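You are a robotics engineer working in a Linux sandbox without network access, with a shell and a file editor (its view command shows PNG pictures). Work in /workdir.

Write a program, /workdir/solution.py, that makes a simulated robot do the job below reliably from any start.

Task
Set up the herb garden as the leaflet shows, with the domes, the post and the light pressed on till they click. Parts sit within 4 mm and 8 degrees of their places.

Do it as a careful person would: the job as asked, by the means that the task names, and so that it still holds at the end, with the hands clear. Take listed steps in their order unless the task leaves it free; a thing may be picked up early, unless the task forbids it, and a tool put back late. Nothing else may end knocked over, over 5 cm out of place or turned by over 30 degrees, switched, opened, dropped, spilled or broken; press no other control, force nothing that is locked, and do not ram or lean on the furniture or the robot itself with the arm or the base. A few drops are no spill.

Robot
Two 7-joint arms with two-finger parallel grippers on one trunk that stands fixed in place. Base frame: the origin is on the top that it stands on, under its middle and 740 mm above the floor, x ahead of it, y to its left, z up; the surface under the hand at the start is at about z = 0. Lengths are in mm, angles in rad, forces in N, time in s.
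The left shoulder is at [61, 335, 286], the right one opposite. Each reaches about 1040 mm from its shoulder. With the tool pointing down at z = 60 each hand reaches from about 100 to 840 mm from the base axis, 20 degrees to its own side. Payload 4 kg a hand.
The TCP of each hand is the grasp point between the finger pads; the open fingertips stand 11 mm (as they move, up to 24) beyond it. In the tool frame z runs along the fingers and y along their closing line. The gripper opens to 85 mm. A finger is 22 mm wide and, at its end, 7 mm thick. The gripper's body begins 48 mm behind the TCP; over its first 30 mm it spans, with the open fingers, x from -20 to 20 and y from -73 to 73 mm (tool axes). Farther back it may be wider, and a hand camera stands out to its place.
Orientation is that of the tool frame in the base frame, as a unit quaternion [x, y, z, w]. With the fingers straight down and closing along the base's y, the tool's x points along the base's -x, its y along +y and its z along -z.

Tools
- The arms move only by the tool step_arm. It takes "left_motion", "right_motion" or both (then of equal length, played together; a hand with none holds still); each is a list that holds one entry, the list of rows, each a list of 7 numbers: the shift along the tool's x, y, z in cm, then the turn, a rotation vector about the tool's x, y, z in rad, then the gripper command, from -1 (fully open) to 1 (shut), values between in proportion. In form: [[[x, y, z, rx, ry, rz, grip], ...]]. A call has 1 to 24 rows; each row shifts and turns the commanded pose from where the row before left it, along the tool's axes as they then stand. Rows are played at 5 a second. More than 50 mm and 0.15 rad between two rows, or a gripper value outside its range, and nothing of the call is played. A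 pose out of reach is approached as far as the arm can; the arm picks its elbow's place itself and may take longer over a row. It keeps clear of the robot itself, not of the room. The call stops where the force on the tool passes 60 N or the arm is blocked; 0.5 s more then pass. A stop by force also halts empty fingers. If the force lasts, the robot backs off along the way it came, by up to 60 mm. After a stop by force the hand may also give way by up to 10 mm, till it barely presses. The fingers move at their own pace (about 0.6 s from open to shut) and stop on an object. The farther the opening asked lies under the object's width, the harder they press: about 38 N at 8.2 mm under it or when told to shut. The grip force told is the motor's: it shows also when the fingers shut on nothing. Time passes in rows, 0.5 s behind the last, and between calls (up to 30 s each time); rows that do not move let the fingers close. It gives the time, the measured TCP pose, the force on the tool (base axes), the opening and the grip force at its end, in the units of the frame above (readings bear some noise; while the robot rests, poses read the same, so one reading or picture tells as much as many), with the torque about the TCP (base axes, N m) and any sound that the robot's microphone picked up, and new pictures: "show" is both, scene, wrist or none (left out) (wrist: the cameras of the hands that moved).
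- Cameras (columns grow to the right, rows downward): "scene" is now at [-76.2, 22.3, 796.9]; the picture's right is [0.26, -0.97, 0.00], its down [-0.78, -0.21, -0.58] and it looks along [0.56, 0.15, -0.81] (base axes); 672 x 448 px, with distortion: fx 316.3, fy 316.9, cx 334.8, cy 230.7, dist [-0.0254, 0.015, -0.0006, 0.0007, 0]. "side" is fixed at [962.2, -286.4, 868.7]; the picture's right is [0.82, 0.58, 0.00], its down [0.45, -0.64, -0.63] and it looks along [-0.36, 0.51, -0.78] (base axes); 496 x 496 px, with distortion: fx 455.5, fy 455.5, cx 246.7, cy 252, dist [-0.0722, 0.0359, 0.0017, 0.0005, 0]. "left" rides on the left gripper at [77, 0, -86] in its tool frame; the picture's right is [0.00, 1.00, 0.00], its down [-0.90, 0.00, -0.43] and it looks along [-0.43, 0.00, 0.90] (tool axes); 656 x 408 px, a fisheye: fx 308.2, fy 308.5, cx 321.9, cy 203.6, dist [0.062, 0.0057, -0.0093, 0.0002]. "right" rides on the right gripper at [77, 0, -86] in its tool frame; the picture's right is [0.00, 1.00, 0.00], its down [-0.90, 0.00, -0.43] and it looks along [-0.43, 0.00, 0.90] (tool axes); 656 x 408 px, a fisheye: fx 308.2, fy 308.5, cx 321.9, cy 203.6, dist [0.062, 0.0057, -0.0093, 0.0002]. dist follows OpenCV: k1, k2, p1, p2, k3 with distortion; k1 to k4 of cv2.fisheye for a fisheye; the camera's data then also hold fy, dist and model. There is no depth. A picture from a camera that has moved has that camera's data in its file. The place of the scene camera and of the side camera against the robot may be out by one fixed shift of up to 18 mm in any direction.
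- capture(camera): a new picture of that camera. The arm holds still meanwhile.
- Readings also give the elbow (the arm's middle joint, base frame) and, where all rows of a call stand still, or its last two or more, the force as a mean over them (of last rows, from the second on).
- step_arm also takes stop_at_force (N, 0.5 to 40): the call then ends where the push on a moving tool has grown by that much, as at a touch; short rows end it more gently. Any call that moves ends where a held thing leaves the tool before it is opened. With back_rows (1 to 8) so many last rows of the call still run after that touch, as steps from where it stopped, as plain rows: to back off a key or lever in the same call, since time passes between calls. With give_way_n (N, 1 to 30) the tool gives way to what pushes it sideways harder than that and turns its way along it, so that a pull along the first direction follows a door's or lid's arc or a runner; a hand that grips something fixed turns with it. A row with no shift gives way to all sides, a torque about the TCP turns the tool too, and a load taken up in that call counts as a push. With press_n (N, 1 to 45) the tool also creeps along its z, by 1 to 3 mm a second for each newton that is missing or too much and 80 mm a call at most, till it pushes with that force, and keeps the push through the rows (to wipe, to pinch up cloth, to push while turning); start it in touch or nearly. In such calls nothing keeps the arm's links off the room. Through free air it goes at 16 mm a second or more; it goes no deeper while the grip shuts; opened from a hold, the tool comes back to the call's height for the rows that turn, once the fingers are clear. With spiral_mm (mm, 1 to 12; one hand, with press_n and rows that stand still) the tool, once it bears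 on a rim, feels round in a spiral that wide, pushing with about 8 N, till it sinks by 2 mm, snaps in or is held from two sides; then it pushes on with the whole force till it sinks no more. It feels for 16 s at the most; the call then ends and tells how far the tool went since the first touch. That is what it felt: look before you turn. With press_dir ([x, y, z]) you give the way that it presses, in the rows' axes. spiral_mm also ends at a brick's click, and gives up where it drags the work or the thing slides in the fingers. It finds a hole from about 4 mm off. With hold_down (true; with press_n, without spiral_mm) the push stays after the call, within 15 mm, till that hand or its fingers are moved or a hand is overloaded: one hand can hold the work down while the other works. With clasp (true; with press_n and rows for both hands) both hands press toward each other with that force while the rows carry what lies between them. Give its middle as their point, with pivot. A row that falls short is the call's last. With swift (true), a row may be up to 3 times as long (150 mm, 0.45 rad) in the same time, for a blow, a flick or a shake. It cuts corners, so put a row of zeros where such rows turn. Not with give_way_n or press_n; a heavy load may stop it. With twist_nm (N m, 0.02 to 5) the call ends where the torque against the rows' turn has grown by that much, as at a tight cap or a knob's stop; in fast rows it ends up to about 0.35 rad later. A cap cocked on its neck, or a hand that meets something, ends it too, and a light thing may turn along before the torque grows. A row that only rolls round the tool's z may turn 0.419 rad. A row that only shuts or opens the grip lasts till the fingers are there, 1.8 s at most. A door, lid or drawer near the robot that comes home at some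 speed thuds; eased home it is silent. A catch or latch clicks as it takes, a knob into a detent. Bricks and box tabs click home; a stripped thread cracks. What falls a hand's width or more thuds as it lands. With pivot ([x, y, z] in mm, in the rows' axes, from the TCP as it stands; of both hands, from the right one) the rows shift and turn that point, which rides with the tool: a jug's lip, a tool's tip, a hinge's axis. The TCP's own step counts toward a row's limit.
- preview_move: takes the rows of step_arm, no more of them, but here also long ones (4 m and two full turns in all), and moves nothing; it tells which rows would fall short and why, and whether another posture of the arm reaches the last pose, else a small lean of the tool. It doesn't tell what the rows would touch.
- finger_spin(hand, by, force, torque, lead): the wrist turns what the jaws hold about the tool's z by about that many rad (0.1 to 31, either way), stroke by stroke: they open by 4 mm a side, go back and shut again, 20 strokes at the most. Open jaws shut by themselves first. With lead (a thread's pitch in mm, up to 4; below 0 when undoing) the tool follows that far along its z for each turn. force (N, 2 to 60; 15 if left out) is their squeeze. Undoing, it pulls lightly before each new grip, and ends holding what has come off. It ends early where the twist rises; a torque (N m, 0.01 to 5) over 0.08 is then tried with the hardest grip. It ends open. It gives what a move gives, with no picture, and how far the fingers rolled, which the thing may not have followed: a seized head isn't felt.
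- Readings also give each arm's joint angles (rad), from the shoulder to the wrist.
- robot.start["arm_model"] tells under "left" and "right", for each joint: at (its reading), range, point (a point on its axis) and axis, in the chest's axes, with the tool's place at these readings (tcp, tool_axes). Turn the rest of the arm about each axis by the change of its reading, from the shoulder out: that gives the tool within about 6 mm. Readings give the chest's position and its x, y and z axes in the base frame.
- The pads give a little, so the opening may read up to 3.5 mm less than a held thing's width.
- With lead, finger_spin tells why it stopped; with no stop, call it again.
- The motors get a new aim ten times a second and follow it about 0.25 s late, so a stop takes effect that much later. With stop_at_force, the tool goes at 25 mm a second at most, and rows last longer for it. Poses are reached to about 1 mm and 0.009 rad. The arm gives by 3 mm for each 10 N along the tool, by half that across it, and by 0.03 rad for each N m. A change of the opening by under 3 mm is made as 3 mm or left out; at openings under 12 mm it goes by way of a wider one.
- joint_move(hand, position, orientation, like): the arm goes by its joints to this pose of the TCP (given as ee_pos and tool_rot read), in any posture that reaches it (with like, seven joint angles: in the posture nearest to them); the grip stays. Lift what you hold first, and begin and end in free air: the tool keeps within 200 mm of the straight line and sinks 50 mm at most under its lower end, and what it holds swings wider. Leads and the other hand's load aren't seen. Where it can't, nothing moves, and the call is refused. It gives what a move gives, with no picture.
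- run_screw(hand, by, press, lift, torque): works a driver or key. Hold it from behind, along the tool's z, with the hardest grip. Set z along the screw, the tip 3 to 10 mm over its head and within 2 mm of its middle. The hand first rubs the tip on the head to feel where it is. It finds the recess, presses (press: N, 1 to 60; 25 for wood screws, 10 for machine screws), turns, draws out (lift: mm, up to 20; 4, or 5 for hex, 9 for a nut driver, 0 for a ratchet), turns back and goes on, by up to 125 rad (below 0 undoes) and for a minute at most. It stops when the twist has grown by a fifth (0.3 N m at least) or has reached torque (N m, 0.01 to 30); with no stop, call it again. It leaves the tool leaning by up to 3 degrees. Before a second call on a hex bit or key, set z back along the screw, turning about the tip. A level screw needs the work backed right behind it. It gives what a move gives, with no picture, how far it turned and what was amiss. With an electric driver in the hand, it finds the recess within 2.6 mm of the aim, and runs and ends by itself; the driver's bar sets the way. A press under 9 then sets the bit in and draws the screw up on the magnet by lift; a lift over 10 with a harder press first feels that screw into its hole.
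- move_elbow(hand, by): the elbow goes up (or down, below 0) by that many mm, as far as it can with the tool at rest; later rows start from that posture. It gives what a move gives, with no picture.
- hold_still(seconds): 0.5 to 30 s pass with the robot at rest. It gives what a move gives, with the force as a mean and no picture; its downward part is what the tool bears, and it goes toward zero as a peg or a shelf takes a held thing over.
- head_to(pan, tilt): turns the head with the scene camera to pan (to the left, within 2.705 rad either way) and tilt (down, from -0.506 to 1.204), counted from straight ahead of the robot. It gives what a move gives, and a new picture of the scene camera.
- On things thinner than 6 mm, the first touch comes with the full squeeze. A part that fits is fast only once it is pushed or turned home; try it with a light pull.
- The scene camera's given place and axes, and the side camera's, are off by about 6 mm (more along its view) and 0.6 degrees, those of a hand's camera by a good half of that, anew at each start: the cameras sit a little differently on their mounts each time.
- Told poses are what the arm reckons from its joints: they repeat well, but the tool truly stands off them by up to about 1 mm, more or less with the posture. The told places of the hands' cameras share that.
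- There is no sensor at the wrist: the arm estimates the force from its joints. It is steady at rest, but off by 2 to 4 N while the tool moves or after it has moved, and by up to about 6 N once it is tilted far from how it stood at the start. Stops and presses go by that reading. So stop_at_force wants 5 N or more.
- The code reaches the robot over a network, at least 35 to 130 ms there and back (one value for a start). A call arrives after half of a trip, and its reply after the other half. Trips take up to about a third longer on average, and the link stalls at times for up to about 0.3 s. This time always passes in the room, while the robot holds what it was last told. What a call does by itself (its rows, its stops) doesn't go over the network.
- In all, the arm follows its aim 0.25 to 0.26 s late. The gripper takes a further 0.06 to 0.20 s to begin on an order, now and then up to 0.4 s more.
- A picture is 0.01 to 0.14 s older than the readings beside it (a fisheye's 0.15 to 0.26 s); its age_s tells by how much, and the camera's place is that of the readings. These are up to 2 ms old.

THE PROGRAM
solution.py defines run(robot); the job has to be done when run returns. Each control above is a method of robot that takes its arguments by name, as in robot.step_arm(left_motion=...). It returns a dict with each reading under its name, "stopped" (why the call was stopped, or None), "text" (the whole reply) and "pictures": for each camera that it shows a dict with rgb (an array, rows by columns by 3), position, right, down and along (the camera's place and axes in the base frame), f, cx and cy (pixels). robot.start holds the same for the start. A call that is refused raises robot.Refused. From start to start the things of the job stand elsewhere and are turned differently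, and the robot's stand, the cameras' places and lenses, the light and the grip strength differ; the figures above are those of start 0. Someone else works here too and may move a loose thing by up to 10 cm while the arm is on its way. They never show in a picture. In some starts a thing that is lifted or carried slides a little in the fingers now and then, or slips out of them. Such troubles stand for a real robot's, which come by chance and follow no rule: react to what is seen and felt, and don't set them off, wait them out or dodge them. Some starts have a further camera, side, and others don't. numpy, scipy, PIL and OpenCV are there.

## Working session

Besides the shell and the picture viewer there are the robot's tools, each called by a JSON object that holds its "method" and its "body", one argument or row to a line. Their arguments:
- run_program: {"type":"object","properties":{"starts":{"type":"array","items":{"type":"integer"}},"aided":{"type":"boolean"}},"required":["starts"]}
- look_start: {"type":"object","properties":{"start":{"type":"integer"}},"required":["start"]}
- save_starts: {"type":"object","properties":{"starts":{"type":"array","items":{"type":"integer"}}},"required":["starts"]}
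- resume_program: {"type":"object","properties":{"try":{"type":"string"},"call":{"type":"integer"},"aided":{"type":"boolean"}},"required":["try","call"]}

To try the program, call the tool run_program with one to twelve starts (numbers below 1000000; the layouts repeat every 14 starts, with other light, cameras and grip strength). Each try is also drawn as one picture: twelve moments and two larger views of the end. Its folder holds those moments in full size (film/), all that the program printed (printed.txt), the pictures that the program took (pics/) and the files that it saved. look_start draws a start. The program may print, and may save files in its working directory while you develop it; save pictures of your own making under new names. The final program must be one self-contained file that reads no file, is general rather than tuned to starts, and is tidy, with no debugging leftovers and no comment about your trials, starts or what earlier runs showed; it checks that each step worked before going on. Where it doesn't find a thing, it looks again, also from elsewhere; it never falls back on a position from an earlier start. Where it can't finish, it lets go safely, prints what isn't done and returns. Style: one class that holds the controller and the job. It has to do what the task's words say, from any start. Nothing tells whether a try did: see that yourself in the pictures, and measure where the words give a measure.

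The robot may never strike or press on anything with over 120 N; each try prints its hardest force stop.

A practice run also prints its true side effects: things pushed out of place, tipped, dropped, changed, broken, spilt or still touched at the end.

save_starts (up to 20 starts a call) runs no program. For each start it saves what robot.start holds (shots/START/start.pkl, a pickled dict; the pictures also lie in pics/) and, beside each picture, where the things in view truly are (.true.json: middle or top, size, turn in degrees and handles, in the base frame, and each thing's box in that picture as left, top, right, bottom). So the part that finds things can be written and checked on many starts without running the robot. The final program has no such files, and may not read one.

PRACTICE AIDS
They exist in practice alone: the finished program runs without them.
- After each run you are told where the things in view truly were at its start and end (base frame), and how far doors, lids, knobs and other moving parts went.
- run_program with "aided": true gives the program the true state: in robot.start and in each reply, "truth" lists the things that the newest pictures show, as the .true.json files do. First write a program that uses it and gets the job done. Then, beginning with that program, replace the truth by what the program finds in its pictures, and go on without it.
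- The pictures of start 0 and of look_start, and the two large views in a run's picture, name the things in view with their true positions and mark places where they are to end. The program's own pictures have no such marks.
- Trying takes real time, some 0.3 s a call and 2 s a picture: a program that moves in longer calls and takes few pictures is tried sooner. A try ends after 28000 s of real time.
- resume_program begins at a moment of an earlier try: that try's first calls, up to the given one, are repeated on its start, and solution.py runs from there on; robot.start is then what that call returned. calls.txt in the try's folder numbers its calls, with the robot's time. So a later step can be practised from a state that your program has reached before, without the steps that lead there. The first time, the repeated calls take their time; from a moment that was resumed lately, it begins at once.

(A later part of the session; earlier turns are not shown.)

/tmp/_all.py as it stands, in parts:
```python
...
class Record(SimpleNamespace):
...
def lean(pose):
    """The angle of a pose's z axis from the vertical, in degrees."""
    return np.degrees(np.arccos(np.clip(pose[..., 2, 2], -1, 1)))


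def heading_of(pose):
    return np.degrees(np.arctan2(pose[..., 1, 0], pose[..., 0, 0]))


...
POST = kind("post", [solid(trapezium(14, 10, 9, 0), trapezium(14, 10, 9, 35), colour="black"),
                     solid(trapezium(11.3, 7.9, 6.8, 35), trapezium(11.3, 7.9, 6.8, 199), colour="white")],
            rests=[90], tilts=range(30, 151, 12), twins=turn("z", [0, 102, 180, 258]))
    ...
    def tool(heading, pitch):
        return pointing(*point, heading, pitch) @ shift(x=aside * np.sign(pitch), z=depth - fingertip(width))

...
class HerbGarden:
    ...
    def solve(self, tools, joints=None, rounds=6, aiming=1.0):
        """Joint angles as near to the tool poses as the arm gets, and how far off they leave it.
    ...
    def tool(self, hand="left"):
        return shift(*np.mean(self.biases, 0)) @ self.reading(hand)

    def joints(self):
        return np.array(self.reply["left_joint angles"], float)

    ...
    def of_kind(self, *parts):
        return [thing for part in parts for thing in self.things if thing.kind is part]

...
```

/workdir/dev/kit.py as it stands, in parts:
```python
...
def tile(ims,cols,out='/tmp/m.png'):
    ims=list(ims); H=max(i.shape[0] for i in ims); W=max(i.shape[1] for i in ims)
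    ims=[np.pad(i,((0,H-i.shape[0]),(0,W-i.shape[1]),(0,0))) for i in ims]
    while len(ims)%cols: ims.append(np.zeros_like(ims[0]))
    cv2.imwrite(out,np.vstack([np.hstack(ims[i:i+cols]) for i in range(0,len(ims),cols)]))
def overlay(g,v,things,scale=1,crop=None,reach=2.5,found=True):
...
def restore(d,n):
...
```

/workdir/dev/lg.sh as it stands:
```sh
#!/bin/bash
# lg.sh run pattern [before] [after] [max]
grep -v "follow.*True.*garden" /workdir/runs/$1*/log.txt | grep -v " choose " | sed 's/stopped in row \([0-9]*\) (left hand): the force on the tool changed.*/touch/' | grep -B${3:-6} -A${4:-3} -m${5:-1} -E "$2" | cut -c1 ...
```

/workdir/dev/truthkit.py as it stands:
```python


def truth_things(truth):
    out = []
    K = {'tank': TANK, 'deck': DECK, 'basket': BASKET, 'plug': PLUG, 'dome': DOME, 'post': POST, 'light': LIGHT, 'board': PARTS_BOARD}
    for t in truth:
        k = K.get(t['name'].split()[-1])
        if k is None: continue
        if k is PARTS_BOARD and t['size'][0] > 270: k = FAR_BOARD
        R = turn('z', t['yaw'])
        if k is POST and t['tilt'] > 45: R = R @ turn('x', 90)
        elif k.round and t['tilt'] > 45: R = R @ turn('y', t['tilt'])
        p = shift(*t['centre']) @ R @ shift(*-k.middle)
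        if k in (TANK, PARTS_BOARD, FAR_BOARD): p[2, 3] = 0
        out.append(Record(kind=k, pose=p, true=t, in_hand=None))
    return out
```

{"method": "run_program", "body": {
  "starts": [4,42,45,46,50,43],
  "aided": true
}}

```text
start 4: the program ran to its end; ended at 1364 s after 645 calls; force stops 0; side effects: none; picture: runs/026_start4/film.png
truly, at the start (base frame, mm): herb garden tank middle [577.0, 220.0, 39.0], turned 77.0 degrees; grow deck middle [830.0, 183.0, 22.0], turned -93.0 degrees; grow basket middle [235.0, 127.0, 36.0], turned 26.0 degrees; peat plug middle [312.0, 283.0, 38.0], turned 175.0 degrees; grow basket middle [459.0, 189.0, 20.0], turned -75.0 degrees; peat plug middle [201.0, 345.0, 38.0], turned -169.0 degrees; grow basket middle [402.0, 104.0, 36.0], turned 171.0 degrees; peat plug middle [295.0, 104.0, 38.0], turned 175.0 degrees; grow dome middle [402.0, 348.0, 21.0], turned -63.0 degrees; grow dome middle [244.0, 214.0, 25.0], turned 33.0 degrees; grow dome middle [189.0, 46.0, 23.0], turned -32.0 degrees; lamp post middle [178.0, 205.0, 24.0], turned -5.0 degrees; grow light middle [983.0, 167.0, 21.0], turned -92.0 degrees; herb garden leaflet middle [522.0, -92.0, 133.0], turned 178.0 degrees; herb garden parts board middle [281.0, 195.0, 12.0], turned 175.0 degrees
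truly, at the end (base frame, mm): herb garden tank middle [577.0, 220.0, 39.0], turned 77.0 degrees; grow deck middle [592.0, 216.0, 84.0], turned -103.0 degrees; grow basket middle [573.0, 133.0, 69.0], turned 20.0 degrees; peat plug middle [611.0, 300.0, 74.0], turned -132.0 degrees; grow basket middle [611.0, 300.0, 69.0], turned -137.0 degrees; peat plug middle [591.0, 214.0, 74.0], turned 103.0 degrees; grow basket middle [592.0, 215.0, 69.0], turned -108.0 degrees; peat plug middle [574.0, 133.0, 74.0], turned -161.0 degrees; grow dome middle [611.0, 300.0, 101.0], turned -24.0 degrees; grow dome middle [573.0, 133.0, 101.0], turned 132.0 degrees; grow dome middle [592.0, 215.0, 101.0], turned 27.0 degrees; lamp post middle [361.0, 136.0, 26.0], turned 56.0 degrees; grow light middle [842.0, 210.0, 21.0], turned -71.0 degrees; herb garden leaflet middle [522.0, -92.0, 133.0], turned 178.0 degrees
Setback: stopped in row 4 (left hand): the held thing left the tool; the commanded pose is now the measured on
Setback: moved: dome
Setback: the post didn't stay
Setback: the post didn't stay
Setback: the post didn't stay
Setback: no grip reaches the post
Stopping: not found: post
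Not done: post, light | sim 1364 real 1694

start 42: the program ran to its end; ended at 995 s after 488 calls; force stops 0; side effects: none; picture: runs/026_start42/film.png
truly, at the start (base frame, mm): herb garden tank middle [552.0, 225.0, 39.0], turned -87.0 degrees; grow deck middle [743.0, 197.0, 22.0], turned -90.0 degrees; grow basket middle [229.0, 276.0, 36.0], turned 82.0 degrees; peat plug middle [422.0, 280.0, 12.0], turned 127.0 degrees; grow basket middle [357.0, 200.0, 36.0], turned 180.0 degrees; peat plug middle [393.0, 364.0, 28.0], turned 73.0 degrees; grow basket middle [372.0, 127.0, 36.0], turned 44.0 degrees; peat plug middle [284.0, 111.0, 38.0], turned 180.0 degrees; grow dome middle [284.0, 346.0, 25.0], turned 97.0 degrees; grow dome middle [217.0, 201.0, 25.0], turned 180.0 degrees; grow dome middle [216.0, 111.0, 25.0], turned 180.0 degrees; lamp post middle [159.0, 201.0, 24.0], turned 0.0 degrees; grow light middle [958.0, 198.0, 21.0], turned 4.0 degrees; herb garden leaflet middle [594.0, -105.0, 133.0], turned 172.0 degrees; herb garden parts board middle [263.0, 201.0, 12.0], turned 180.0 degrees
truly, at the end (base frame, mm): herb garden tank middle [552.0, 225.0, 39.0], turned -87.0 degrees; grow deck middle [535.0, 224.0, 84.0], turned -87.0 degrees; grow basket middle [531.0, 309.0, 69.0], turned 165.0 degrees; peat plug middle [532.0, 309.0, 74.0], turned 109.0 degrees; grow basket middle [540.0, 139.0, 69.0], turned 139.0 degrees; peat plug middle [539.0, 139.0, 74.0], turned 49.0 degrees; grow basket middle [535.0, 223.0, 69.0], turned 17.0 degrees; peat plug middle [536.0, 223.0, 74.0], turned -169.0 degrees; grow dome middle [535.0, 223.0, 101.0], turned 69.0 degrees; grow dome middle [531.0, 309.0, 101.0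], turned 173.0 degrees; grow dome middle [540.0, 139.0, 101.0], turned 156.0 degrees; lamp post middle [601.0, 29.0, 100.0], turned 7.0 degrees; grow light middle [752.0, 199.0, 21.0], turned -95.0 degrees; herb garden parts board middle [263.0, 201.0, 12.0], turned 180.0 degrees; herb garden leaflet middle [594.0, -105.0, 133.0], turned 172.0 degrees
Setback: the post didn't stay
Setback: no grip reaches the post
Setback: no grip reaches the post
Setback: no grip reaches the post
Setback: no grip reaches the post
Setback: no grip reaches the post
Setback: no grip reaches the post
Setback: no grip reaches the post
Not done: post, light | sim 995 real 1174

start 45: the program ran to its end; ended at 766 s after 356 calls; force stops 0; side effects: herb plug2 on the floor; picture: runs/026_start45/film.png
truly, at the start (base frame, mm): herb garden tank middle [574.0, 232.0, 39.0], turned 1.0 degrees; grow deck middle [809.0, 170.0, 22.0], turned -90.0 degrees; grow basket middle [378.0, 325.0, 36.0], turned 13.0 degrees; peat plug middle [224.0, 363.0, 28.0], turned -168.0 degrees; grow basket middle [369.0, 202.0, 36.0], turned -180.0 degrees; peat plug middle [317.0, 334.0, 38.0], turned 8.0 degrees; grow basket middle [441.0, 99.0, 19.0], turned 79.0 degrees; peat plug middle [164.0, 60.0, 38.0], turned 170.0 degrees; grow dome middle [229.0, 292.0, 25.0], turned 180.0 degrees; grow dome middle [229.0, 202.0, 25.0], turned -180.0 degrees; grow dome middle [229.0, 112.0, 25.0], turned -180.0 degrees; lamp post middle [171.0, 202.0, 24.0], turned 0.0 degrees; grow light middle [1029.0, 161.0, 20.0], turned 7.0 degrees; herb garden leaflet middle [583.0, -106.0, 133.0], turned 177.0 degrees; herb garden parts board middle [275.0, 202.0, 12.0], turned -180.0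 degrees
truly, at the end (base frame, mm): herb garden tank middle [574.0, 232.0, 39.0], turned 1.0 degrees; grow deck middle [575.0, 216.0, 84.0], turned -178.0 degrees; grow basket middle [660.0, 218.0, 69.0], turned 15.0 degrees; peat plug middle [490.0, 213.0, 74.0], turned 121.0 degrees; grow basket middle [574.0, 217.0, 69.0], turned -172.0 degrees; peat plug middle [109.0, 185.0, -727.0], turned -15.0 degrees; grow basket middle [490.0, 214.0, 69.0], turned 80.0 degrees; peat plug middle [164.0, 60.0, 38.0], turned 170.0 degrees; grow dome middle [229.0, 292.0, 25.0], turned -180.0 degrees; grow dome middle [229.0, 202.0, 25.0], turned 180.0 degrees; grow dome middle [229.0, 112.0, 25.0], turned -180.0 degrees; lamp post middle [171.0, 202.0, 24.0], turned 0.0 degrees; grow light middle [853.0, 216.0, 21.0], turned 44.0 degrees; herb garden leaflet middle [583.0, -106.0, 133.0], turned 177.0 degrees; herb garden parts board middle [275.0, 202.0, 12.0], turned -180.0 degrees
Setback: stopped in row 4 (left hand): the held thing left the tool; the commanded pose is now the measured on
Stopping: not found: plug
Not done: plug, plug, dome, dome, dome, post, light | sim 766 real 946

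start 46: the program ran to its end; ended at 1015 s after 548 calls; force stops 0; side effects: none; picture: runs/026_start46/film.png
truly, at the start (base frame, mm): herb garden tank middle [577.0, 220.0, 39.0], turned 77.0 degrees; grow deck middle [830.0, 183.0, 22.0], turned -93.0 degrees; grow basket middle [235.0, 127.0, 36.0], turned 26.0 degrees; peat plug middle [312.0, 283.0, 38.0], turned 175.0 degrees; grow basket middle [459.0, 189.0, 20.0], turned -75.0 degrees; peat plug middle [201.0, 345.0, 38.0], turned -169.0 degrees; grow basket middle [402.0, 104.0, 36.0], turned 171.0 degrees; peat plug middle [295.0, 104.0, 38.0], turned 175.0 degrees; grow dome middle [402.0, 348.0, 21.0], turned -63.0 degrees; grow dome middle [244.0, 214.0, 25.0], turned 33.0 degrees; grow dome middle [189.0, 46.0, 23.0], turned -32.0 degrees; lamp post middle [178.0, 205.0, 24.0], turned -5.0 degrees; grow light middle [983.0, 167.0, 21.0], turned -92.0 degrees; herb garden leaflet middle [522.0, -92.0, 133.0], turned 178.0 degrees; herb garden parts board middle [281.0, 195.0, 12.0], turned 175.0 degrees
truly, at the end (base frame, mm): herb garden tank middle [577.0, 220.0, 39.0], turned 77.0 degrees; grow deck middle [593.0, 216.0, 84.0], turned -103.0 degrees; grow basket middle [575.0, 134.0, 69.0], turned 5.0 degrees; peat plug middle [613.0, 300.0, 74.0], turned 136.0 degrees; grow basket middle [612.0, 301.0, 69.0], turned -133.0 degrees; peat plug middle [593.0, 217.0, 74.0], turned 100.0 degrees; grow basket middle [593.0, 217.0, 69.0], turned 131.0 degrees; peat plug middle [575.0, 134.0, 74.0], turned -168.0 degrees; grow dome middle [575.0, 134.0, 101.0], turned 154.0 degrees; grow dome middle [612.0, 301.0, 101.0], turned 112.0 degrees; grow dome middle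 [593.0, 217.0, 101.0], turned -36.0 degrees; lamp post middle [483.0, 305.0, 100.0], turned 177.0 degrees; grow light middle [843.0, 239.0, 21.0], turned -129.0 degrees; herb garden leaflet middle [522.0, -92.0, 133.0], turned 178.0 degrees; herb garden parts board middle [282.0, 195.0, 12.0], turned 175.0 degrees
Setback: moved: dome
Setback: the post didn't stay
Stopping: not found: post
Not done: post, light | sim 1015 real 1420

start 50: the program ran to its end; ended at 915 s after 481 calls; force stops 0; side effects: none; picture: runs/026_start50/film.png
truly, at the start (base frame, mm): herb garden tank middle [558.0, 177.0, 39.0], turned -83.0 degrees; grow deck middle [821.0, 218.0, 22.0], turned -91.0 degrees; grow basket middle [352.0, 302.0, 36.0], turned 71.0 degrees; peat plug middle [187.0, 364.0, 28.0], turned -5.0 degrees; grow basket middle [369.0, 202.0, 36.0], turned -180.0 degrees; peat plug middle [297.0, 202.0, 38.0], turned -180.0 degrees; grow basket middle [394.0, 104.0, 36.0], turned -120.0 degrees; peat plug middle [327.0, 120.0, 38.0], turned 179.0 degrees; grow dome middle [248.0, 329.0, 25.0], turned 20.0 degrees; grow dome middle [229.0, 202.0, 25.0], turned -180.0 degrees; grow dome middle [229.0, 112.0, 25.0], turned -180.0 degrees; lamp post middle [171.0, 202.0, 24.0], turned 0.0 degrees; grow light middle [1027.0, 222.0, 21.0], turned -165.0 degrees; herb garden leaflet middle [587.0, -88.0, 133.0], turned -178.0 degrees; herb garden parts board middle [275.0, 202.0, 12.0], turned -180.0 degrees
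truly, at the end (base frame, mm): herb garden tank middle [558.0, 177.0, 39.0], turned -83.0 degrees; grow deck middle [542.0, 175.0, 84.0], turned -83.0 degrees; grow basket middle [532.0, 259.0, 69.0], turned 28.0 degrees; peat plug middle [543.0, 173.0, 74.0], turned 73.0 degrees; grow basket middle [543.0, 174.0, 69.0], turned 154.0 degrees; peat plug middle [554.0, 90.0, 74.0], turned 139.0 degrees; grow basket middle [553.0, 90.0, 69.0], turned -134.0 degrees; peat plug middle [531.0, 259.0, 74.0], turned -156.0 degrees; grow dome middle [543.0, 174.0, 101.0], turned -73.0 degrees; grow dome middle [532.0, 259.0, 101.0], turned 147.0 degrees; grow dome middle [553.0, 90.0, 101.0], turned -167.0 degrees; lamp post middle [654.0, 263.0, 100.0], turned 12.0 degrees; grow light middle [857.0, 234.0, 21.0], turned -122.0 degrees; herb garden leaflet middle [587.0, -88.0, 133.0], turned -178.0 degrees
Setback: the post didn't stay
Stopping: not found: post
Not done: post, light | sim 915 real 1436

start 43: the program ran to its end; ended at 974 s after 558 calls; force stops 0; side effects: none; picture: runs/026_start43/film.png
truly, at the start (base frame, mm): herb garden tank middle [561.0, 208.0, 39.0], turned 103.0 degrees; grow deck middle [806.0, 264.0, 22.0], turned -95.0 degrees; grow basket middle [394.0, 325.0, 36.0], turned -95.0 degrees; peat plug middle [292.0, 293.0, 38.0], turned 104.0 degrees; grow basket middle [406.0, 214.0, 36.0], turned -74.0 degrees; peat plug middle [323.0, 202.0, 38.0], turned 179.0 degrees; grow basket middle [393.0, 110.0, 36.0], turned 179.0 degrees; peat plug middle [321.0, 112.0, 38.0], turned 179.0 degrees; grow dome middle [303.0, 362.0, 22.0], turned 119.0 degrees; grow dome middle [255.0, 204.0, 25.0], turned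 179.0 degrees; grow dome middle [253.0, 114.0, 25.0], turned 179.0 degrees; lamp post middle [197.0, 205.0, 24.0], turned -1.0 degrees; grow light middle [968.0, 175.0, 21.0], turned 82.0 degrees; herb garden leaflet middle [512.0, -104.0, 133.0], turned -173.0 degrees; herb garden parts board middle [301.0, 203.0, 12.0], turned 179.0 degrees
truly, at the end (base frame, mm): herb garden tank middle [586.0, 224.0, 39.0], turned 124.0 degrees; grow deck middle [599.0, 233.0, 84.0], turned -56.0 degrees; grow basket middle [552.0, 304.0, 69.0], turned -139.0 degrees; peat plug middle [645.0, 162.0, 74.0], turned 83.0 degrees; grow basket middle [513.0, 91.0, 19.0], turned -177.0 degrees; peat plug middle [513.0, 86.0, 19.0], turned 178.0 degrees; grow basket middle [645.0, 162.0, 69.0], turned -176.0 degrees; peat plug middle [552.0, 304.0, 74.0], turned 152.0 degrees; grow dome middle [552.0, 304.0, 101.0], turned 87.0 degrees; grow dome middle [515.0, 61.0, 28.0], turned 16.0 degrees; grow dome middle [645.0, 162.0, 101.0], turned -170.0 degrees; lamp post middle [538.0, 193.0, 150.0], turned 124.0 degrees; grow light middle [968.0, 175.0, 21.0], turned 82.0 degrees; herb garden leaflet middle [512.0, -104.0, 133.0], turned -173.0 degrees
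Setback: the post didn't stay
Setback: the arm fell short of its pose
Setback: moved: tank
Stopping: not found: tank, deck, post, basket, plug, dome, basket, plug, dome, basket, plug, dome
Not done: post, light | sim 974 real 769
```

```bash
cd /workdir; dev/lg.sh 026_start42 "didn't stay" 12 6; echo; dev/lg.sh 026_start43 "didn't stay" 8 30
```

```text
 506.7      {'press_n': 32} [540.9 139.2 138.9] F [-10.    3.3  32.1] w 0.0 heard: snap  
 508.1      {'press_n': 3} [540.6 139.2 139.4] F [-1.8  1.2  3.7] w 0.0   
 509.6    clicked True
 509.6 FETCH post at [158.5 201.9  23.9] tilt 89.7 yaw -0.1 | err [ 0.3 -0.7 -0.2] true tilt 90 yaw 0 grip at [  0.   14.2 190.2] lean 20 head -90 w 24
 516.6   follow v79 True agree 0.66->0.67/63 moved [ 0.2 -0.5  0.1] 0.2 post at [158.2 201.4  23.9] tilt 89.7 yaw -0.3 | err [ 0.  -1.1 -0.2] true tilt 90 yaw 0
 519.9   follow v80 True agree 0.69->0.71/62 moved [0.4 0.3 0.1] 0.1 post at [158.5 201.7  23.9] tilt 89.7 yaw -0.3 | err [ 0.3 -0.9 -0.2] true tilt 90 yaw 0
 525.7   in hand v81 agree 0.67/31 w 22.1 [-0.   1.3  0.3] [ 7.7  1.6 -2.8] post at [159.2 201.7  66. ] tilt 88.1 yaw -0.4 | err [ 1.  -0.8  1. ] true tilt 88 yaw -1
 525.7 SETDOWN [605.5  45.5   0. ] -4
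 536.2   in hand v82 agree 0.40/33 w 21.8 [0.5 0.  0.2] [-0.1  0.3 -0.1] post at [604.7  44.5 145.4] tilt 0.5 yaw -3.7 | err [4.5 9.  1.3] true tilt 5 yaw 0
 539.2   in hand v83 agree 0.45/32 w 21.1 [ 0.2 -1.8  0.1] [-6.5  0.4  2.8] post at [606.1  44.2 107. ] tilt 0.7 yaw -10.8 | err [4.9 8.7 1.9] true tilt 5 yaw 0
 542.1      {'stop_at_force': 5} [606.3  60.3 192.7] F [ 0.8 -1.6 -2.8] w 21.1  touch
 546.8   follow v84 False agree 0.35->0.35/65 moved [0. 0. 0.] 0.0 post at [605.2  45.5  99.5] tilt 0.0 yaw -3.8 | err [ 5.  15.  -0.5] true tilt 0 yaw 7
Setback: the post didn't stay
 578.2   follow v88 False agree 0.17->0.17/151 moved [0. 0. 0.] 0.0 post at [607.6 230.5 149.5] tilt 0.0 yaw -86.3 | err [  7.4 200.   49.5] true tilt 0 yaw 7
 578.2 find_missing 4 views up to v88 True ['post at [ 831.5 -130.2    9.3] tilt 89.1 yaw -163.6 | err [ 231.3 -160.7  -90.7] true tilt 0 yaw 7']
 578.2 NUDGE post at [ 831.5 -130.2    9.3] tilt 89.1 yaw -163.6 | err [ 231.3 -160.7  -90.7] true tilt 0 yaw 7
Setback: no grip reaches the post
 622.9   follow v92 None agree 0.00->0.00/0 moved [0. 0. 0.] 0.0 post at [607.6 230.5 149.5] tilt 0.0 yaw -86.3 | err [  7.4 200.   49.5] true tilt 0 yaw 7
 622.9 find_missing 4 views up to v92 True ['post at [ 820.5 -133.7    9.5] tilt 93.2 yaw -172.0 | err [ 220.3 -164.3  -90.6] true tilt 0 yaw 7']

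 431.9   follow v72 True agree 0.60->0.66/62 moved [-0.2  0.6  0.1] 0.2 post at [196.7 205.9  22.3] tilt 89.7 yaw -1.5 | err [-0.5  0.3 -1.7] true tilt 90 yaw -1
 435.1   follow v73 True agree 0.71->0.72/60 moved [-0.3  0.3  0.2] 0.1 post at [196.5 206.3  22.4] tilt 89.8 yaw -1.5 | err [-0.7  0.7 -1.7] true tilt 90 yaw -1
 440.7   in hand v74 agree 0.70/46 w 22.0 [-0.6  0.1 -0.1] [0.  0.8 0.2] post at [196.9 205.   66.5] tilt 89.0 yaw -1.7 | err [-0.3  0.4 -0.5] true tilt 89 yaw -2
 440.7 SETDOWN [679.8 303.    0. ] 10
 453.3   in hand v75 agree 0.43/44 w 22.0 [-1.3 -0.  -0.3] [-0.2  0.  -0.4] post at [679.1 303.7 144. ] tilt 0.5 yaw 10.2 | err [-4.1 15.1 -2. ] true tilt 10 yaw 12
 456.9   in hand v76 agree 0.42/30 w 22.0 [ 0.  -4.   0.5] [-13.3   0.1   4.6] post at [679.6 303.4 107.5] tilt 0.5 yaw -3.8 | err [-4.6 14.8 -2.6] true tilt 9 yaw 12
 459.9      {'stop_at_force': 5} [673.3 319.1 190.7] F [-1.8 -0.3  1.5] w 22.0   
 464.6   follow v77 False agree 0.13->0.13/61 moved [0. 0. 0.] 0.0 post at [680.4 302.9  99.5] tilt 0.0 yaw 10.3 | err [ 34.2 -72.7  91.5] true tilt 91 yaw 46
Setback: the post didn't stay
 493.8   follow v81 False agree 0.16->0.16/96 moved [0. 0. 0.] 0.0 post at [505.6 195.4 149.5] tilt 0.0 yaw 103.4 | err [-140.6 -180.2  141.5] true tilt 91 yaw 46
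 493.8 find_missing 4 views up to v81 True ['post at [646.2 375.7   7.1] tilt 91.1 yaw 45.7 | err [ 0.   0.1 -0.9] true tilt 91 yaw 46']
 493.8 FETCH post at [646.2 375.7   7.1] tilt 91.1 yaw 45.7 | err [ 0.   0.1 -0.9] true tilt 91 yaw 46 grip at [ -0.  -21.2 185. ] lean 2 head 136 w 24
 532.9   follow v82 True agree 0.90->0.93/66 moved [-0.8  0.3  0. ] 0.0 post at [645.4 376.    7.1] tilt 91.1 yaw 45.7 | err [-0.9  0.4 -0.9] true tilt 91 yaw 46
 536.0   follow v83 True agree 0.91->0.91/58 moved [ 0.  -0.1  0. ] 0.0 post at [645.4 375.9   7.1] tilt 91.1 yaw 45.7 | err [-0.8  0.3 -0.9] true tilt 91 yaw 46
 541.5   in hand v84 agree 0.89/14 w 21.7 [-0.3  2.6  0.1] [7.1 0.  0.2] post at [645.5 375.3  51.9] tilt 91.3 yaw 45.4 | err [-0.8 -0.3 -0.1] true tilt 92 yaw 46
 541.5 SETDOWN [679.6 236.2   0. ] -59
 553.6   in hand v85 agree 0.66/9 w 21.7 [-0.  -2.6  0.2] [-7.   0.2 -0.4] post at [679.3 236.4 144.2] tilt 0.4 yaw -65.5 | err [-0.9  0.8 -0.8] true tilt 0 yaw -64
 556.3   in hand v86 agree 0.64/10 w 21.7 [-0.2 -0.  -0.1] [ 0.  -0.   0.2] post at [679.5 236.7 107.2] tilt 0.0 yaw -58.7 | err [ 0.3  0.1 -0.8] true tilt 0 yaw -57
 558.7      {'stop_at_force': 5} [661.3 224.9 185.1] F [-2.4 -0.1  4.1] w 21.7   
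 563.5   follow v87 True agree 0.80->0.80/60 moved [ 0.9  0.7 -0. ] 0.0 post at [681.1 236.9  99.5] tilt 0.0 yaw -58.5 | err [ 0.8  1.3 -0.5] true tilt 0 yaw -57
 563.5 FETCH post at [681.1 236.9  99.5] tilt 0.0 yaw -58.5 | err [ 0.8  1.3 -0.5] true tilt 0 yaw -57 grip at [  0.    0.  199.1] lean 0 head -59 w 14.0
Setback: the arm fell short of its pose
 574.7 FETCH post at [681.1 236.9  99.5] tilt 0.0 yaw -58.5 | err [ 0.8  1.3 -0.5] true tilt 0 yaw -57 grip at [ -0.   -0.  199.1] lean 0 head 121 w 14.0
 590.9   follow v88 True agree 0.48->0.87/39 moved [-1.4 -1.8 -0. ] 0.7 post at [679.7 235.1  99.5] tilt 0.0 yaw -57.8 | err [-0.6 -0.5 -0.6] true tilt 0 yaw -57
 594.4   follow v89 True agree 0.84->0.84/47 moved [ 0.2 -0.3 -0. ] 0.2 post at [679.8 235.   99.4] tilt 0.1 yaw -57.7 | err [-0.5 -0.6 -0.6] true tilt 0 yaw -57
 601.1   in hand v90 agree 0.83/33 w 13.3 [-0.2 -0.   0.1] [ 0.  -0.3  0.1] post at [680.5 233.6 143.9] tilt 0.4 yaw -57.6 | err [ 0.3 -1.  -1.1] true tilt 0 yaw -57
 601.1 INSERT post 10 lean 0 head -77
 611.1   in hand v91 agree 0.64/35 w 12.7 [-0.2 -0.  -0. ] [0.2 0.6 0.1] post at [505.5 195.3 204.5] tilt 0.3 yaw 102.9 | err [ 0.3 -0.3  1.5] true tilt 0 yaw 103
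 616.8      {'stop_at_force': 7} off [1.6 0.3 3.2] F [-1.7 -2.8  0.6] w 12.7  touch
 618.9      {'press_n': 10} off [2.  0.6 3. ] F [-3.  -1.5  8.5] w 12.7   
 620.7      {'press_n': 30} off [ 3.4 -0.5  2. ] F [-6.1  0.2 30.3] w 12.7 heard: snap  
 622.1      {'press_n': 3} off [ 2.1 -0.3  1.7] F [-2.1 -1.7  3.2] w 12.7   
 626.4   follow v92 False agree 0.58->0.58/36 moved [0. 0. 0.] 0.0 post at [506.6 195.8 149. ] tilt 0.0 yaw 103.4 | err [ 1.4  0.2 -1. ] true tilt 0 yaw 104
 659.6   follow v96 True agree 0.72->0.73/246 moved [-0.1 -0.8  0.1] 0.8 post at [505.3 195.  149.6] tilt 0.3 yaw 104.1 | err [ 0.1 -0.6 -0.5] true tilt 0 yaw 104
 659.6 find_missing 4 views up to v96 True ['post at [505.6 195.4 149.5] tilt 0.0 yaw 103.4 | err [ 0.4 -0.2 -0.5] true tilt 0 yaw 104']
 659.6 PRESS post at [505.6 195.4 149.5] tilt 0.0 yaw 103.4 | err [ 0.4 -0.2 -0.5] true tilt 0 yaw 104
 668.5   follow v97 False agree 0.14->0.14/234 moved [0. 0. 0.] 0.0 garden
Setback: moved: tank
 675.1      {} [606.6 234.3 234.1] F [-1.1 -0.9 -0.6] w 0.0 heard: thud stopped in row 5 (left hand): the held thing left the tool; the commanded pose is now the  
```

```bash
cd /workdir; grep -h -A3 "FETCH post.*true tilt 9" runs/02[2-5]_*/log.txt | grep FETCH | sed 's/.*grip at/grip at/' | sort | uniq -c; grep -h "in hand.*post at" runs/02[3-5]_*/log.txt | grep -v "tilt 8\|tilt 9" | sed 's/.*agree \([0-9.\/]*\).*| /\1 /' | head -40 | column -c 200; head -c 1500 runs/026_start43/calls.txt; awk '$2+0>555 && $2+0<680' runs/026_start43/calls.txt | head -5
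```

```text
      1 grip at [  0.   14.2 140.2] lean 20 head -92 w 24
      1 grip at [  0.   14.2 190.2] lean 20 head -87 w 24
      2 grip at [  0.   14.2 190.2] lean 20 head -89 w 24
      2 grip at [  0.   14.2 190.2] lean 20 head -90 w 24
      4 grip at [  0.   14.2 190.2] lean 20 head -90 w 24.0
      1 grip at [  0.   14.2 190.2] lean 20 head -91 w 24.0
      2 grip at [  0.   14.2 190.2] lean 20 head -92 w 24
      1 grip at [  0.   14.2 190.2] lean 20 head -95 w 24
1 1.6 s step_arm
2 4.1 s step_arm
3 9.3 s step_arm
4 14.2 s step_arm
5 15.3 s hold_still
6 15.4 s capture
7 18.5 s step_arm
8 19.6 s hold_still
9 19.6 s capture
10 23.5 s step_arm
11 24.6 s hold_still
12 24.6 s capture
13 29.7 s step_arm
14 31.5 s step_arm
15 32.5 s hold_still
16 32.6 s capture
17 35.3 s step_arm
18 36.4 s hold_still
19 36.4 s capture
20 39.3 s step_arm
21 40.4 s hold_still
22 40.4 s capture
23 42.5 s step_arm
24 43.6 s hold_still
25 43.7 s capture
26 47.9 s step_arm
27 49.0 s hold_still
28 49.0 s capture
29 51.6 s step_arm
30 52.7 s hold_still
31 52.8 s capture
32 55.4 s step_arm
33 56.5 s hold_still
34 56.6 s capture
35 59.1 s step_arm
36 60.1 s hold_still
37 60.2 s capture
38 63.1 s step_arm
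39 64.2 s hold_still
40 64.2 s capture
41 98.8 s step_arm
42 99.9 s hold_still
43 100.0 s capture
44 101.9 s step_arm
45 103.0 s hold_still
46 103.1 s capture
47 104.6 s step_arm
48 105.8 s step_arm
49 107.2 s step_arm
50 108.2 s hold_still
51 108.3 s capture
52 112.0 s step_arm
53 113.1 s hold_still
54 113.2 s capture
55 114.3 s step_arm
56 115.1 s step_arm
57 115.9 s step_arm
58 116.7 s step_arm
59 118.2 s step_arm
60 119.6 s step_arm
61 120.7 s hold_still
62 120.8 s capture
63 122.4 s step_arm
64 124.0 s step_arm
65 125.1 s hold_still
66 125.1 s capture
67 127.7 s step_arm
68 128.8 s hold_still
69 128.9 s capture
70 133.9 s step_arm
71 135.0 s hold_still
72 135.1 s capture
73 137.8 s step_arm
74 138.9 s hold_still
75 138.9 s capture
76 146.4 s step_arm
77 147.5 s ho353 555.2 s step_arm
354 556.3 s hold_still
355 556.4 s capture
356 557.3 s step_arm
357 558.7 s step_armbash: column: command not found
```

```bash
cd /workdir; for r in 025_start9 025_start10 026_start4/ 026_start46 026_start50; do echo $r; grep -A9 -m1 "FETCH post" runs/${r%/}/log.txt | grep -v "follow.*garden" | tail -n +4 | cut -c1-190; done; diff dev/src_v2/b_shapes.py dev/src/b_shapes.py | grep -A8 -i "post.grips"
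```

```text
025_start9
 500.2   in hand v78 agree 0.66/37 w 22.0 [-0.2  0.2  0. ] [-0.2  0.8  0.2] post at [162.3 194.5  67.6] tilt 89.0 yaw 0.3 | err [-0.1  0.4  0.5] true tilt 89 yaw 0
 500.2 SETDOWN [497.1 101.    0. ] -11
 510.5   in hand v79 agree 0.58/42 w 22.0 [-0.4  0.  -0.1] [0.2 0.3 0.1] post at [497.1 100.2 144.4] tilt 0.4 yaw -11.5 | err [ 0.6  0.1 -0.7] true tilt 0 yaw -10
 513.3   in hand v80 agree 0.54/41 w 22.0 [-0.1  0.   0.1] [ 0.1  0.1 -0. ] post at [496.5 100.3 107.5] tilt 0.3 yaw -11.4 | err [ 0.   0.2 -0.6] true tilt 0 yaw -10
 516.2      {'stop_at_force': 5} [500.3 114.3 189.9] F [-2.1  4.8 -2.4] w 22.0  stopped in row 4 (left hand): the force on the tool changed by as much as was asked; the c 
 521.2   follow v81 True agree 0.50->0.53/69 moved [ 0.1  1.4 -0. ] 0.8 post at [497.9 102.4  99.5] tilt 0.1 yaw -10.7 | err [-0.6  0.3 -0.6] true tilt 0 yaw -10
 521.2 choose 0.1s cost 0.6 
025_start10
 513.0   in hand v81 agree 0.76/44 w 22.0 [-0.5  0.1 -0.1] [-0.4  0.8  0.1] post at [153.2 202.2  66.8] tilt 89.1 yaw -2.1 | err [0.4 0.6 0.8] true tilt 89 yaw -2
 513.0 SETDOWN [645.5  90.2   0. ] 9
 524.1   in hand v82 agree 0.78/44 w 22.0 [-0.1  0.1  0.2] [-0.6  1.   0.1] post at [645.5  88.1 145.3] tilt 1.2 yaw 8.5 | err [-0.4 -0.4 -1.7] true tilt 1 yaw 8
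 527.0   in hand v83 agree 0.76/44 w 22.0 [-0.4 -0.  -0. ] [ 0.1 -0.1  0. ] post at [645.2  90.2 107.2] tilt 0.2 yaw 9.1 | err [ 0.4 -0.4 -1.8] true tilt 0 yaw 8
 529.6      {'stop_at_force': 5} [643.6 103.9 190. ] F [-1.1  1.6  5.4] w 22.0   
 534.5   follow v84 True agree 0.63->0.65/68 moved [-0.3  0.5 -0. ] 0.3 post at [646.   90.2  99.5] tilt 0.0 yaw 8.8 | err [ 0.1 -0.3 -0.5] true tilt 0 yaw 8
 534.5 choose 0.3s cost 1.2 
026_start4/
 654.8   in hand v94 agree 0.67/44 w 22.0 [-0.1  1.7  0. ] [ 6.4  0.2 -2.7] post at [179.2 207.6  68.9] tilt 89.7 yaw -5.0 | err [1.9 1.5 0.9] true tilt 90 yaw -5
 654.8 SETDOWN [698.  157.7   0. ] 59
 666.6   in hand v95 agree 0.39/21 w 21.2 [-2.3 -1.6 -0.2] [-8.5  2.4  0.1] post at [695.9 153.  143.4] tilt 3.6 yaw 51.2 | err [-19.4   9.8  -3.6] true tilt 15 yaw 65
 669.5   in hand v96 agree 0.51/24 w 21.2 [ 0.2 -0.1 -0. ] [ 0.4 -0.2  0.2] post at [697.5 157.1 107. ] tilt 0.4 yaw 59.1 | err [-20.8   8.   -3. ] true tilt 13 yaw 73
 672.1      {'stop_at_force': 5} [686.9 164.7 189.5] F [ 2.1 -1.   2.4] w 21.2   
 676.9   follow v97 False agree 0.16->0.16/66 moved [0. 0. 0.] 0.0 post at [698.6 158.1  99.5] tilt 0.0 yaw 58.9 | err [ 20.3 -16.   33.5] true tilt 54 yaw 68
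Setback: the post didn't stay
026_start46
 582.7   in hand v90 agree 0.67/49 w 22.1 [-0.2  0.2  0.1] [-0.1 -0.3 -0.1] post at [175.9 206.3  69.1] tilt 90.1 yaw -5.0 | err [0.5 1.7 0.1] true tilt 90 yaw -5
 582.7 SETDOWN [482.7 305.5   0. ] 176
 594.5   in hand v91 agree 0.52/47 w 22.1 [-0.2 -0.   0. ] [0.1 1.7 0. ] post at [481.1 308.9 144.3] tilt 1.9 yaw 175.9 | err [ 0.7  0.3 -0.7] true tilt 2 yaw 177
 597.6   in hand v92 agree 0.49/47 w 22.1 [0.  0.  0.1] [ 0.  -0.   0.1] post at [483.4 305.1 107.5] tilt 0.3 yaw 175.6 | err [ 1.  -0.5 -0.5] true tilt 0 yaw 176
 600.4      {'stop_at_force': 5} [481.6 292.6 190.4] F [ 0.2 -0.6  1.3] w 22.1  stopped in row 4 (left hand): the force on the tool changed by as much as was asked; the c 
 605.1   follow v93 False agree 0.45->0.45/70 moved [0. 0. 0.] 0.0 post at [482.1 306.6  99.5] tilt 0.0 yaw 175.5 | err [ 0.7  1.9 -0.5] true tilt 0 yaw 177
Setback: the post didn't stay
026_start50
 468.6   in hand v79 agree 0.67/29 w 21.9 [-1.  -0.  -0.1] [-1.9  2.3  1. ] post at [170.6 206.1  64.7] tilt 87.8 yaw -0.5 | err [-0.6  1.4 -0.3] true tilt 88 yaw 0
 468.6 SETDOWN [650.7 272.6   0. ] 4
 480.1   in hand v80 agree 0.50/29 w 21.9 [-0.8 -0.1 -0.7] [ 1.1  2.  -0.8] post at [651.7 268.9 145.1] tilt 2.0 yaw 5.5 | err [-1.4  3.2 -1. ] true tilt 4 yaw 6
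 483.1   in hand v81 agree 0.53/28 w 21.9 [-0.1 -1.9  0.1] [-6.6 -0.1  2.7] post at [650.  273.5 106.8] tilt 0.1 yaw -3.3 | err [-1.2  3.8 -1.3] true tilt 2 yaw 5
 486.1      {'stop_at_force': 5} [647.7 288.  192.8] F [0.4 0.5 2.1] w 21.9  stopped in row 4 (left hand): the force on the tool changed by as much as was asked; the c 
 490.6   follow v82 False agree 0.44->0.44/57 moved [0. 0. 0.] 0.0 post at [650.3 271.8  99.5] tilt 0.0 yaw 4.3 | err [-3.8  7.1 -0.5] true tilt 0 yaw 12
Setback: the post didn't stay
```

```bash
cd /workdir; cat dev/show.py; python dev/show.py 026_start43 post 74 75 76 full; cp /tmp/m.png /tmp/m1.png; ls runs/026_start43/film | head -20
```

```text
exec(open('/workdir/dev/kit.py').read())
# usage: show.py run kind n1 n2 ... [full]
d=glob.glob('/workdir/runs/'+sys.argv[1]+'*')[0]; kind_=sys.argv[2]; ims=[]
full='full' in sys.argv; plain='plain' in sys.argv
for n in [int(a) for a in sys.argv[3:] if a.isdigit()]:
    g,v,r=restore(d,n)
    T=[t for t in g.things if t.kind.name==kind_ and t.pose is not None]
    if g.held in T: g.fit_in_hand(v); T=[g.held]
    T=sorted(T,key=lambda t:np.linalg.norm(centre(t)-v.tool[:3,3]))[:1]
    if full: im=overlay(g,v,[] if plain else T,0.8)
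    else:
        c=Record(kind=Record(corners=np.vstack([T[0].kind.corners+o for o in ([12,12,12],[-12,-12,-12],[12,-12,-12],[-12,12,12])])),pose=T[0].pose)
        im=overlay(g,v,[] if plain else T,400,crop=[c],found=False)
    cv2.putText(im,str(n),(4,16),0,.6,(0,255,255),2); ims.append(im)
tile(ims,2 if full else 3)
00_0s.png
01_30s.png
02_99s.png
03_125s.png
04_163s.png
05_230s.png
06_290s.png
07_401s.png
08_529s.png
09_659s.png
10_914s.png
11_974s.png
```

```bash
cd /workdir; cat > /tmp/b5.py <<'E'
exec(open('/workdir/dev/kit.py').read())
ims=[]
for d,n in (('026_start43',74),('026_start43',75),('026_start42',82),('026_start4',95),('026_start46',93),('026_start50',82)):
    g,v,r=restore('runs/'+d,n); ims.append(overlay(g,v,g.of_kind(POST),1.0,found=False))
tile(ims,2)
E
python /tmp/b5.py
```

```text
(no output)
```

View /tmp/m.png

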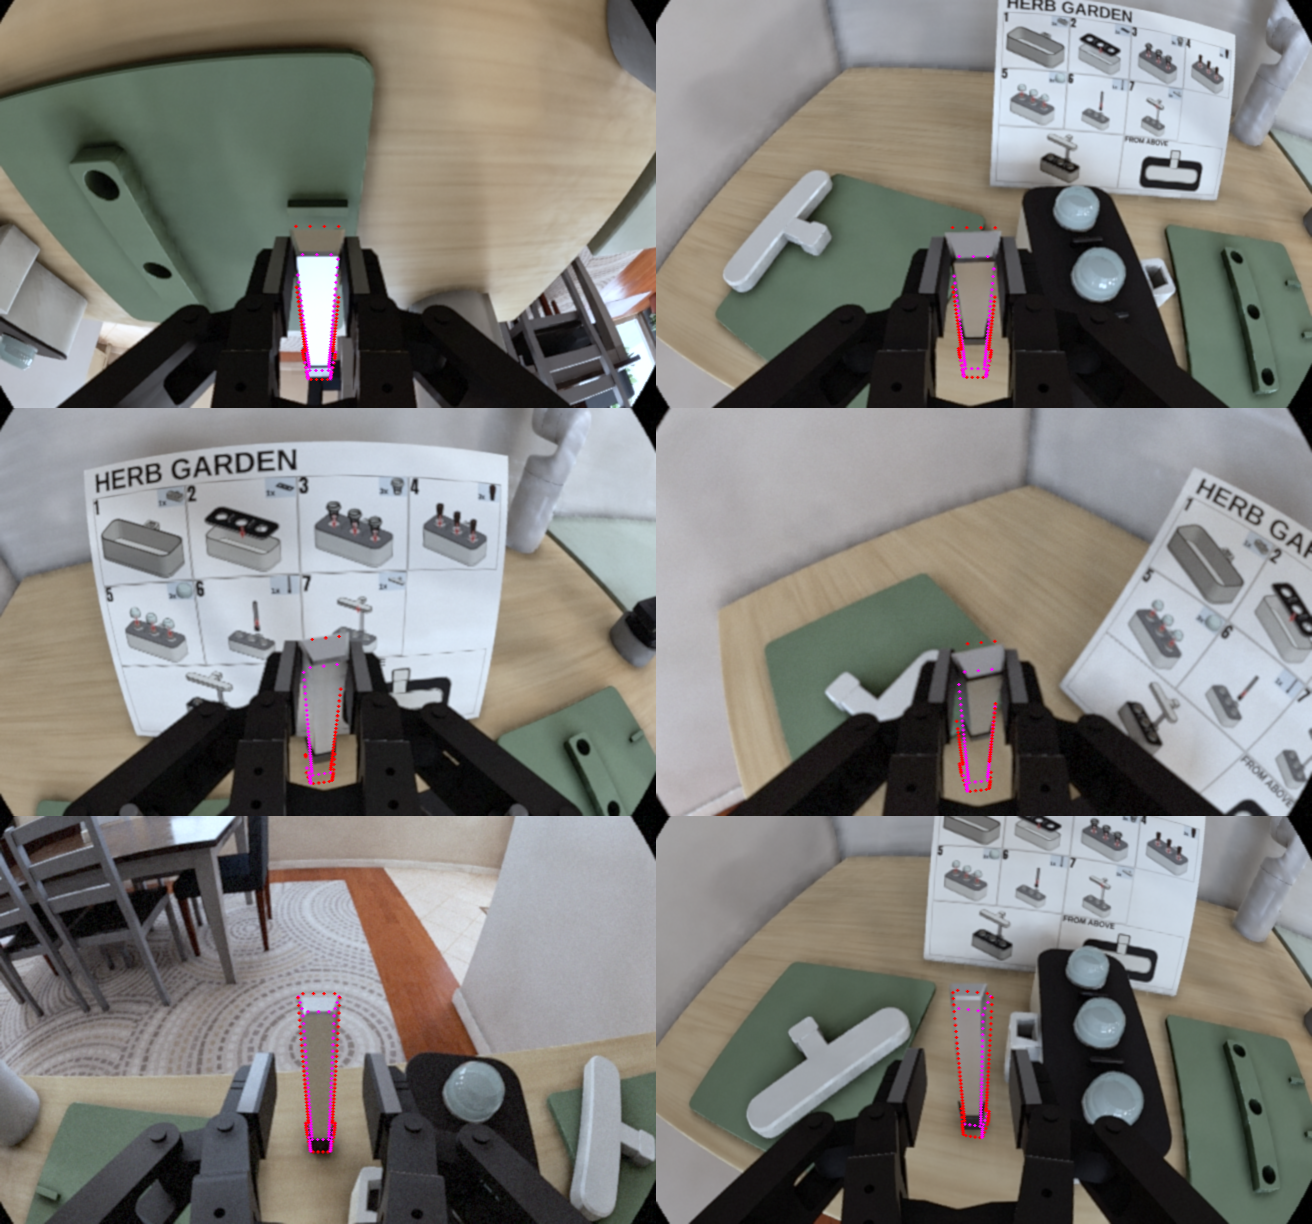

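```bash
cd /workdir; cat > /tmp/b6.py <<'E'
exec(open('/workdir/dev/kit.py').read())
d='runs/026_start43'
for n in list(range(84,98)):
    g,v,r=restore(d,n); T=g.tool(); j,m=g.solve(T[None])
    print(n,'%.0f'%g.reply['time_s'],T[:3,3],'lean %.0f head %.0f'%(180-lean(T),heading_of(T)),g.joints(),j[0])
print(g.limits)
E
python /tmp/b6.py; awk '$2+0>563 && $2+0<592 || $2+0>655 && $2+0<680' runs/026_start43/calls.txt | tr '\n' ';'
```

```text
84 542 [583.63 435.72  71.32] lean 2 head 136 [ 0.4   1.07  1.21  1.55 -1.06  1.25 -1.39] [-0.21  0.77 -0.    1.53 -0.01  0.82 -2.15]
85 554 [659.43 227.82 230.12] lean 90 head 102 [ 1.45  1.9   1.74  2.06 -2.22  0.32  0.4 ] [ 0.63  0.92  0.01  2.04 -1.06 -1.48  0.15]
86 556 [661.23 225.62 193.32] lean 90 head 16 [ 1.44  1.65  1.39  1.92 -2.07 -0.15  0.35] [ 0.67  1.03  0.    1.89  1.92  1.49 -2.94]
87 564 [614.63 195.72 183.82] lean 90 head -43 [ 1.55  1.58  1.26  1.96 -2.11 -0.3   0.41] [ 0.79  1.05  0.    1.93  1.8   1.53 -2.98]
88 591 [680.73 236.62 253.92] lean 0 head 121 [ 0.25  0.84  0.3   0.75 -0.22  1.57 -2.17] [ 0.15  0.84 -0.    0.75  0.    1.55 -2.27]
89 594 [679.83 235.12 221.22] lean 0 head 122 [ 0.27  0.85  0.3   0.84 -0.23  1.47 -2.17] [ 0.15  0.84 -0.    0.84  0.    1.46 -2.28]
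90 601 [680.43 234.51 244.02] lean 0 head 123 [ 0.26  0.85  0.31  0.77 -0.23  1.55 -2.18] [ 0.15  0.84 -0.    0.76 -0.    1.54 -2.29]
91 611 [505.33 195.22 304.52] lean 0 head -77 [ 0.04  0.42 -0.39  1.37  0.15  1.38  0.92] [ 0.29  0.38  0.    1.38 -0.    1.38  1.05]
92 626 [508.33 195.62 305.22] lean 0 head -76 [ 0.05  0.42 -0.38  1.36  0.16  1.4   0.91] [0.29 0.39 0.   1.37 0.   1.38 1.04]
93 630 [530.93 150.52 233.12] lean 15 head -60 [ 0.33  0.7  -0.25  1.14  0.29  1.56  0.47] [0.45 0.68 0.   1.15 0.14 1.53 0.58]
94 638 [505.63 247.32 233.82] lean 15 head 90 [ 0.16  0.4   0.23  1.64 -0.38  1.15 -1.36] [ 0.01  0.4   0.    1.64 -0.29  1.12 -1.44]
95 649 [460.73 170.11 233.21] lean 15 head -150 [ 0.17  0.33 -0.49  1.8   0.47  0.99  1.74] [0.55 0.28 0.   1.82 0.29 0.94 1.91]
96 660 [506.23 195.42 240.21] lean 0 head -1 [ 0.23  0.43 -0.1   1.53  0.04  1.18 -0.32] [ 0.29  0.43  0.    1.53 -0.    1.18 -0.28]
97 668 [505.53 195.42 320.01] lean 0 head 0 [ 0.24  0.38 -0.09  1.34  0.03  1.42 -0.32] [ 0.29  0.37  0.    1.35 -0.    1.41 -0.29]
[[-3.05 -2.2  -3.05  0.03 -3.05 -2.04 -3.05]
 [ 3.05  2.2   3.05  2.53  3.05  2.04  3.05]]
361 563.5 s hold_still;362 563.6 s capture;363 570.8 s step_arm;364 571.6 s step_arm;365 573.2 s hold_still;366 574.0 s step_arm;367 574.7 s step_arm;368 580.0 s step_arm;369 585.3 s step_arm;370 589.8 s step_arm;371 590.9 s hold_still;372 591.0 s capture;408 658.6 s step_arm;409 659.6 s hold_still;410 659.7 s capture;411 666.3 s step_arm;412 667.5 s step_arm;413 668.5 s hold_still;414 668.6 s capture;415 670.5 s hold_still;416 672.0 s step_arm;417 673.0 s step_arm;418 675.1 s step_arm;419 675.9 s step_arm;420 677.8 s step_arm;421 678.9 s hold_still;422 679.0 s capture;
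```

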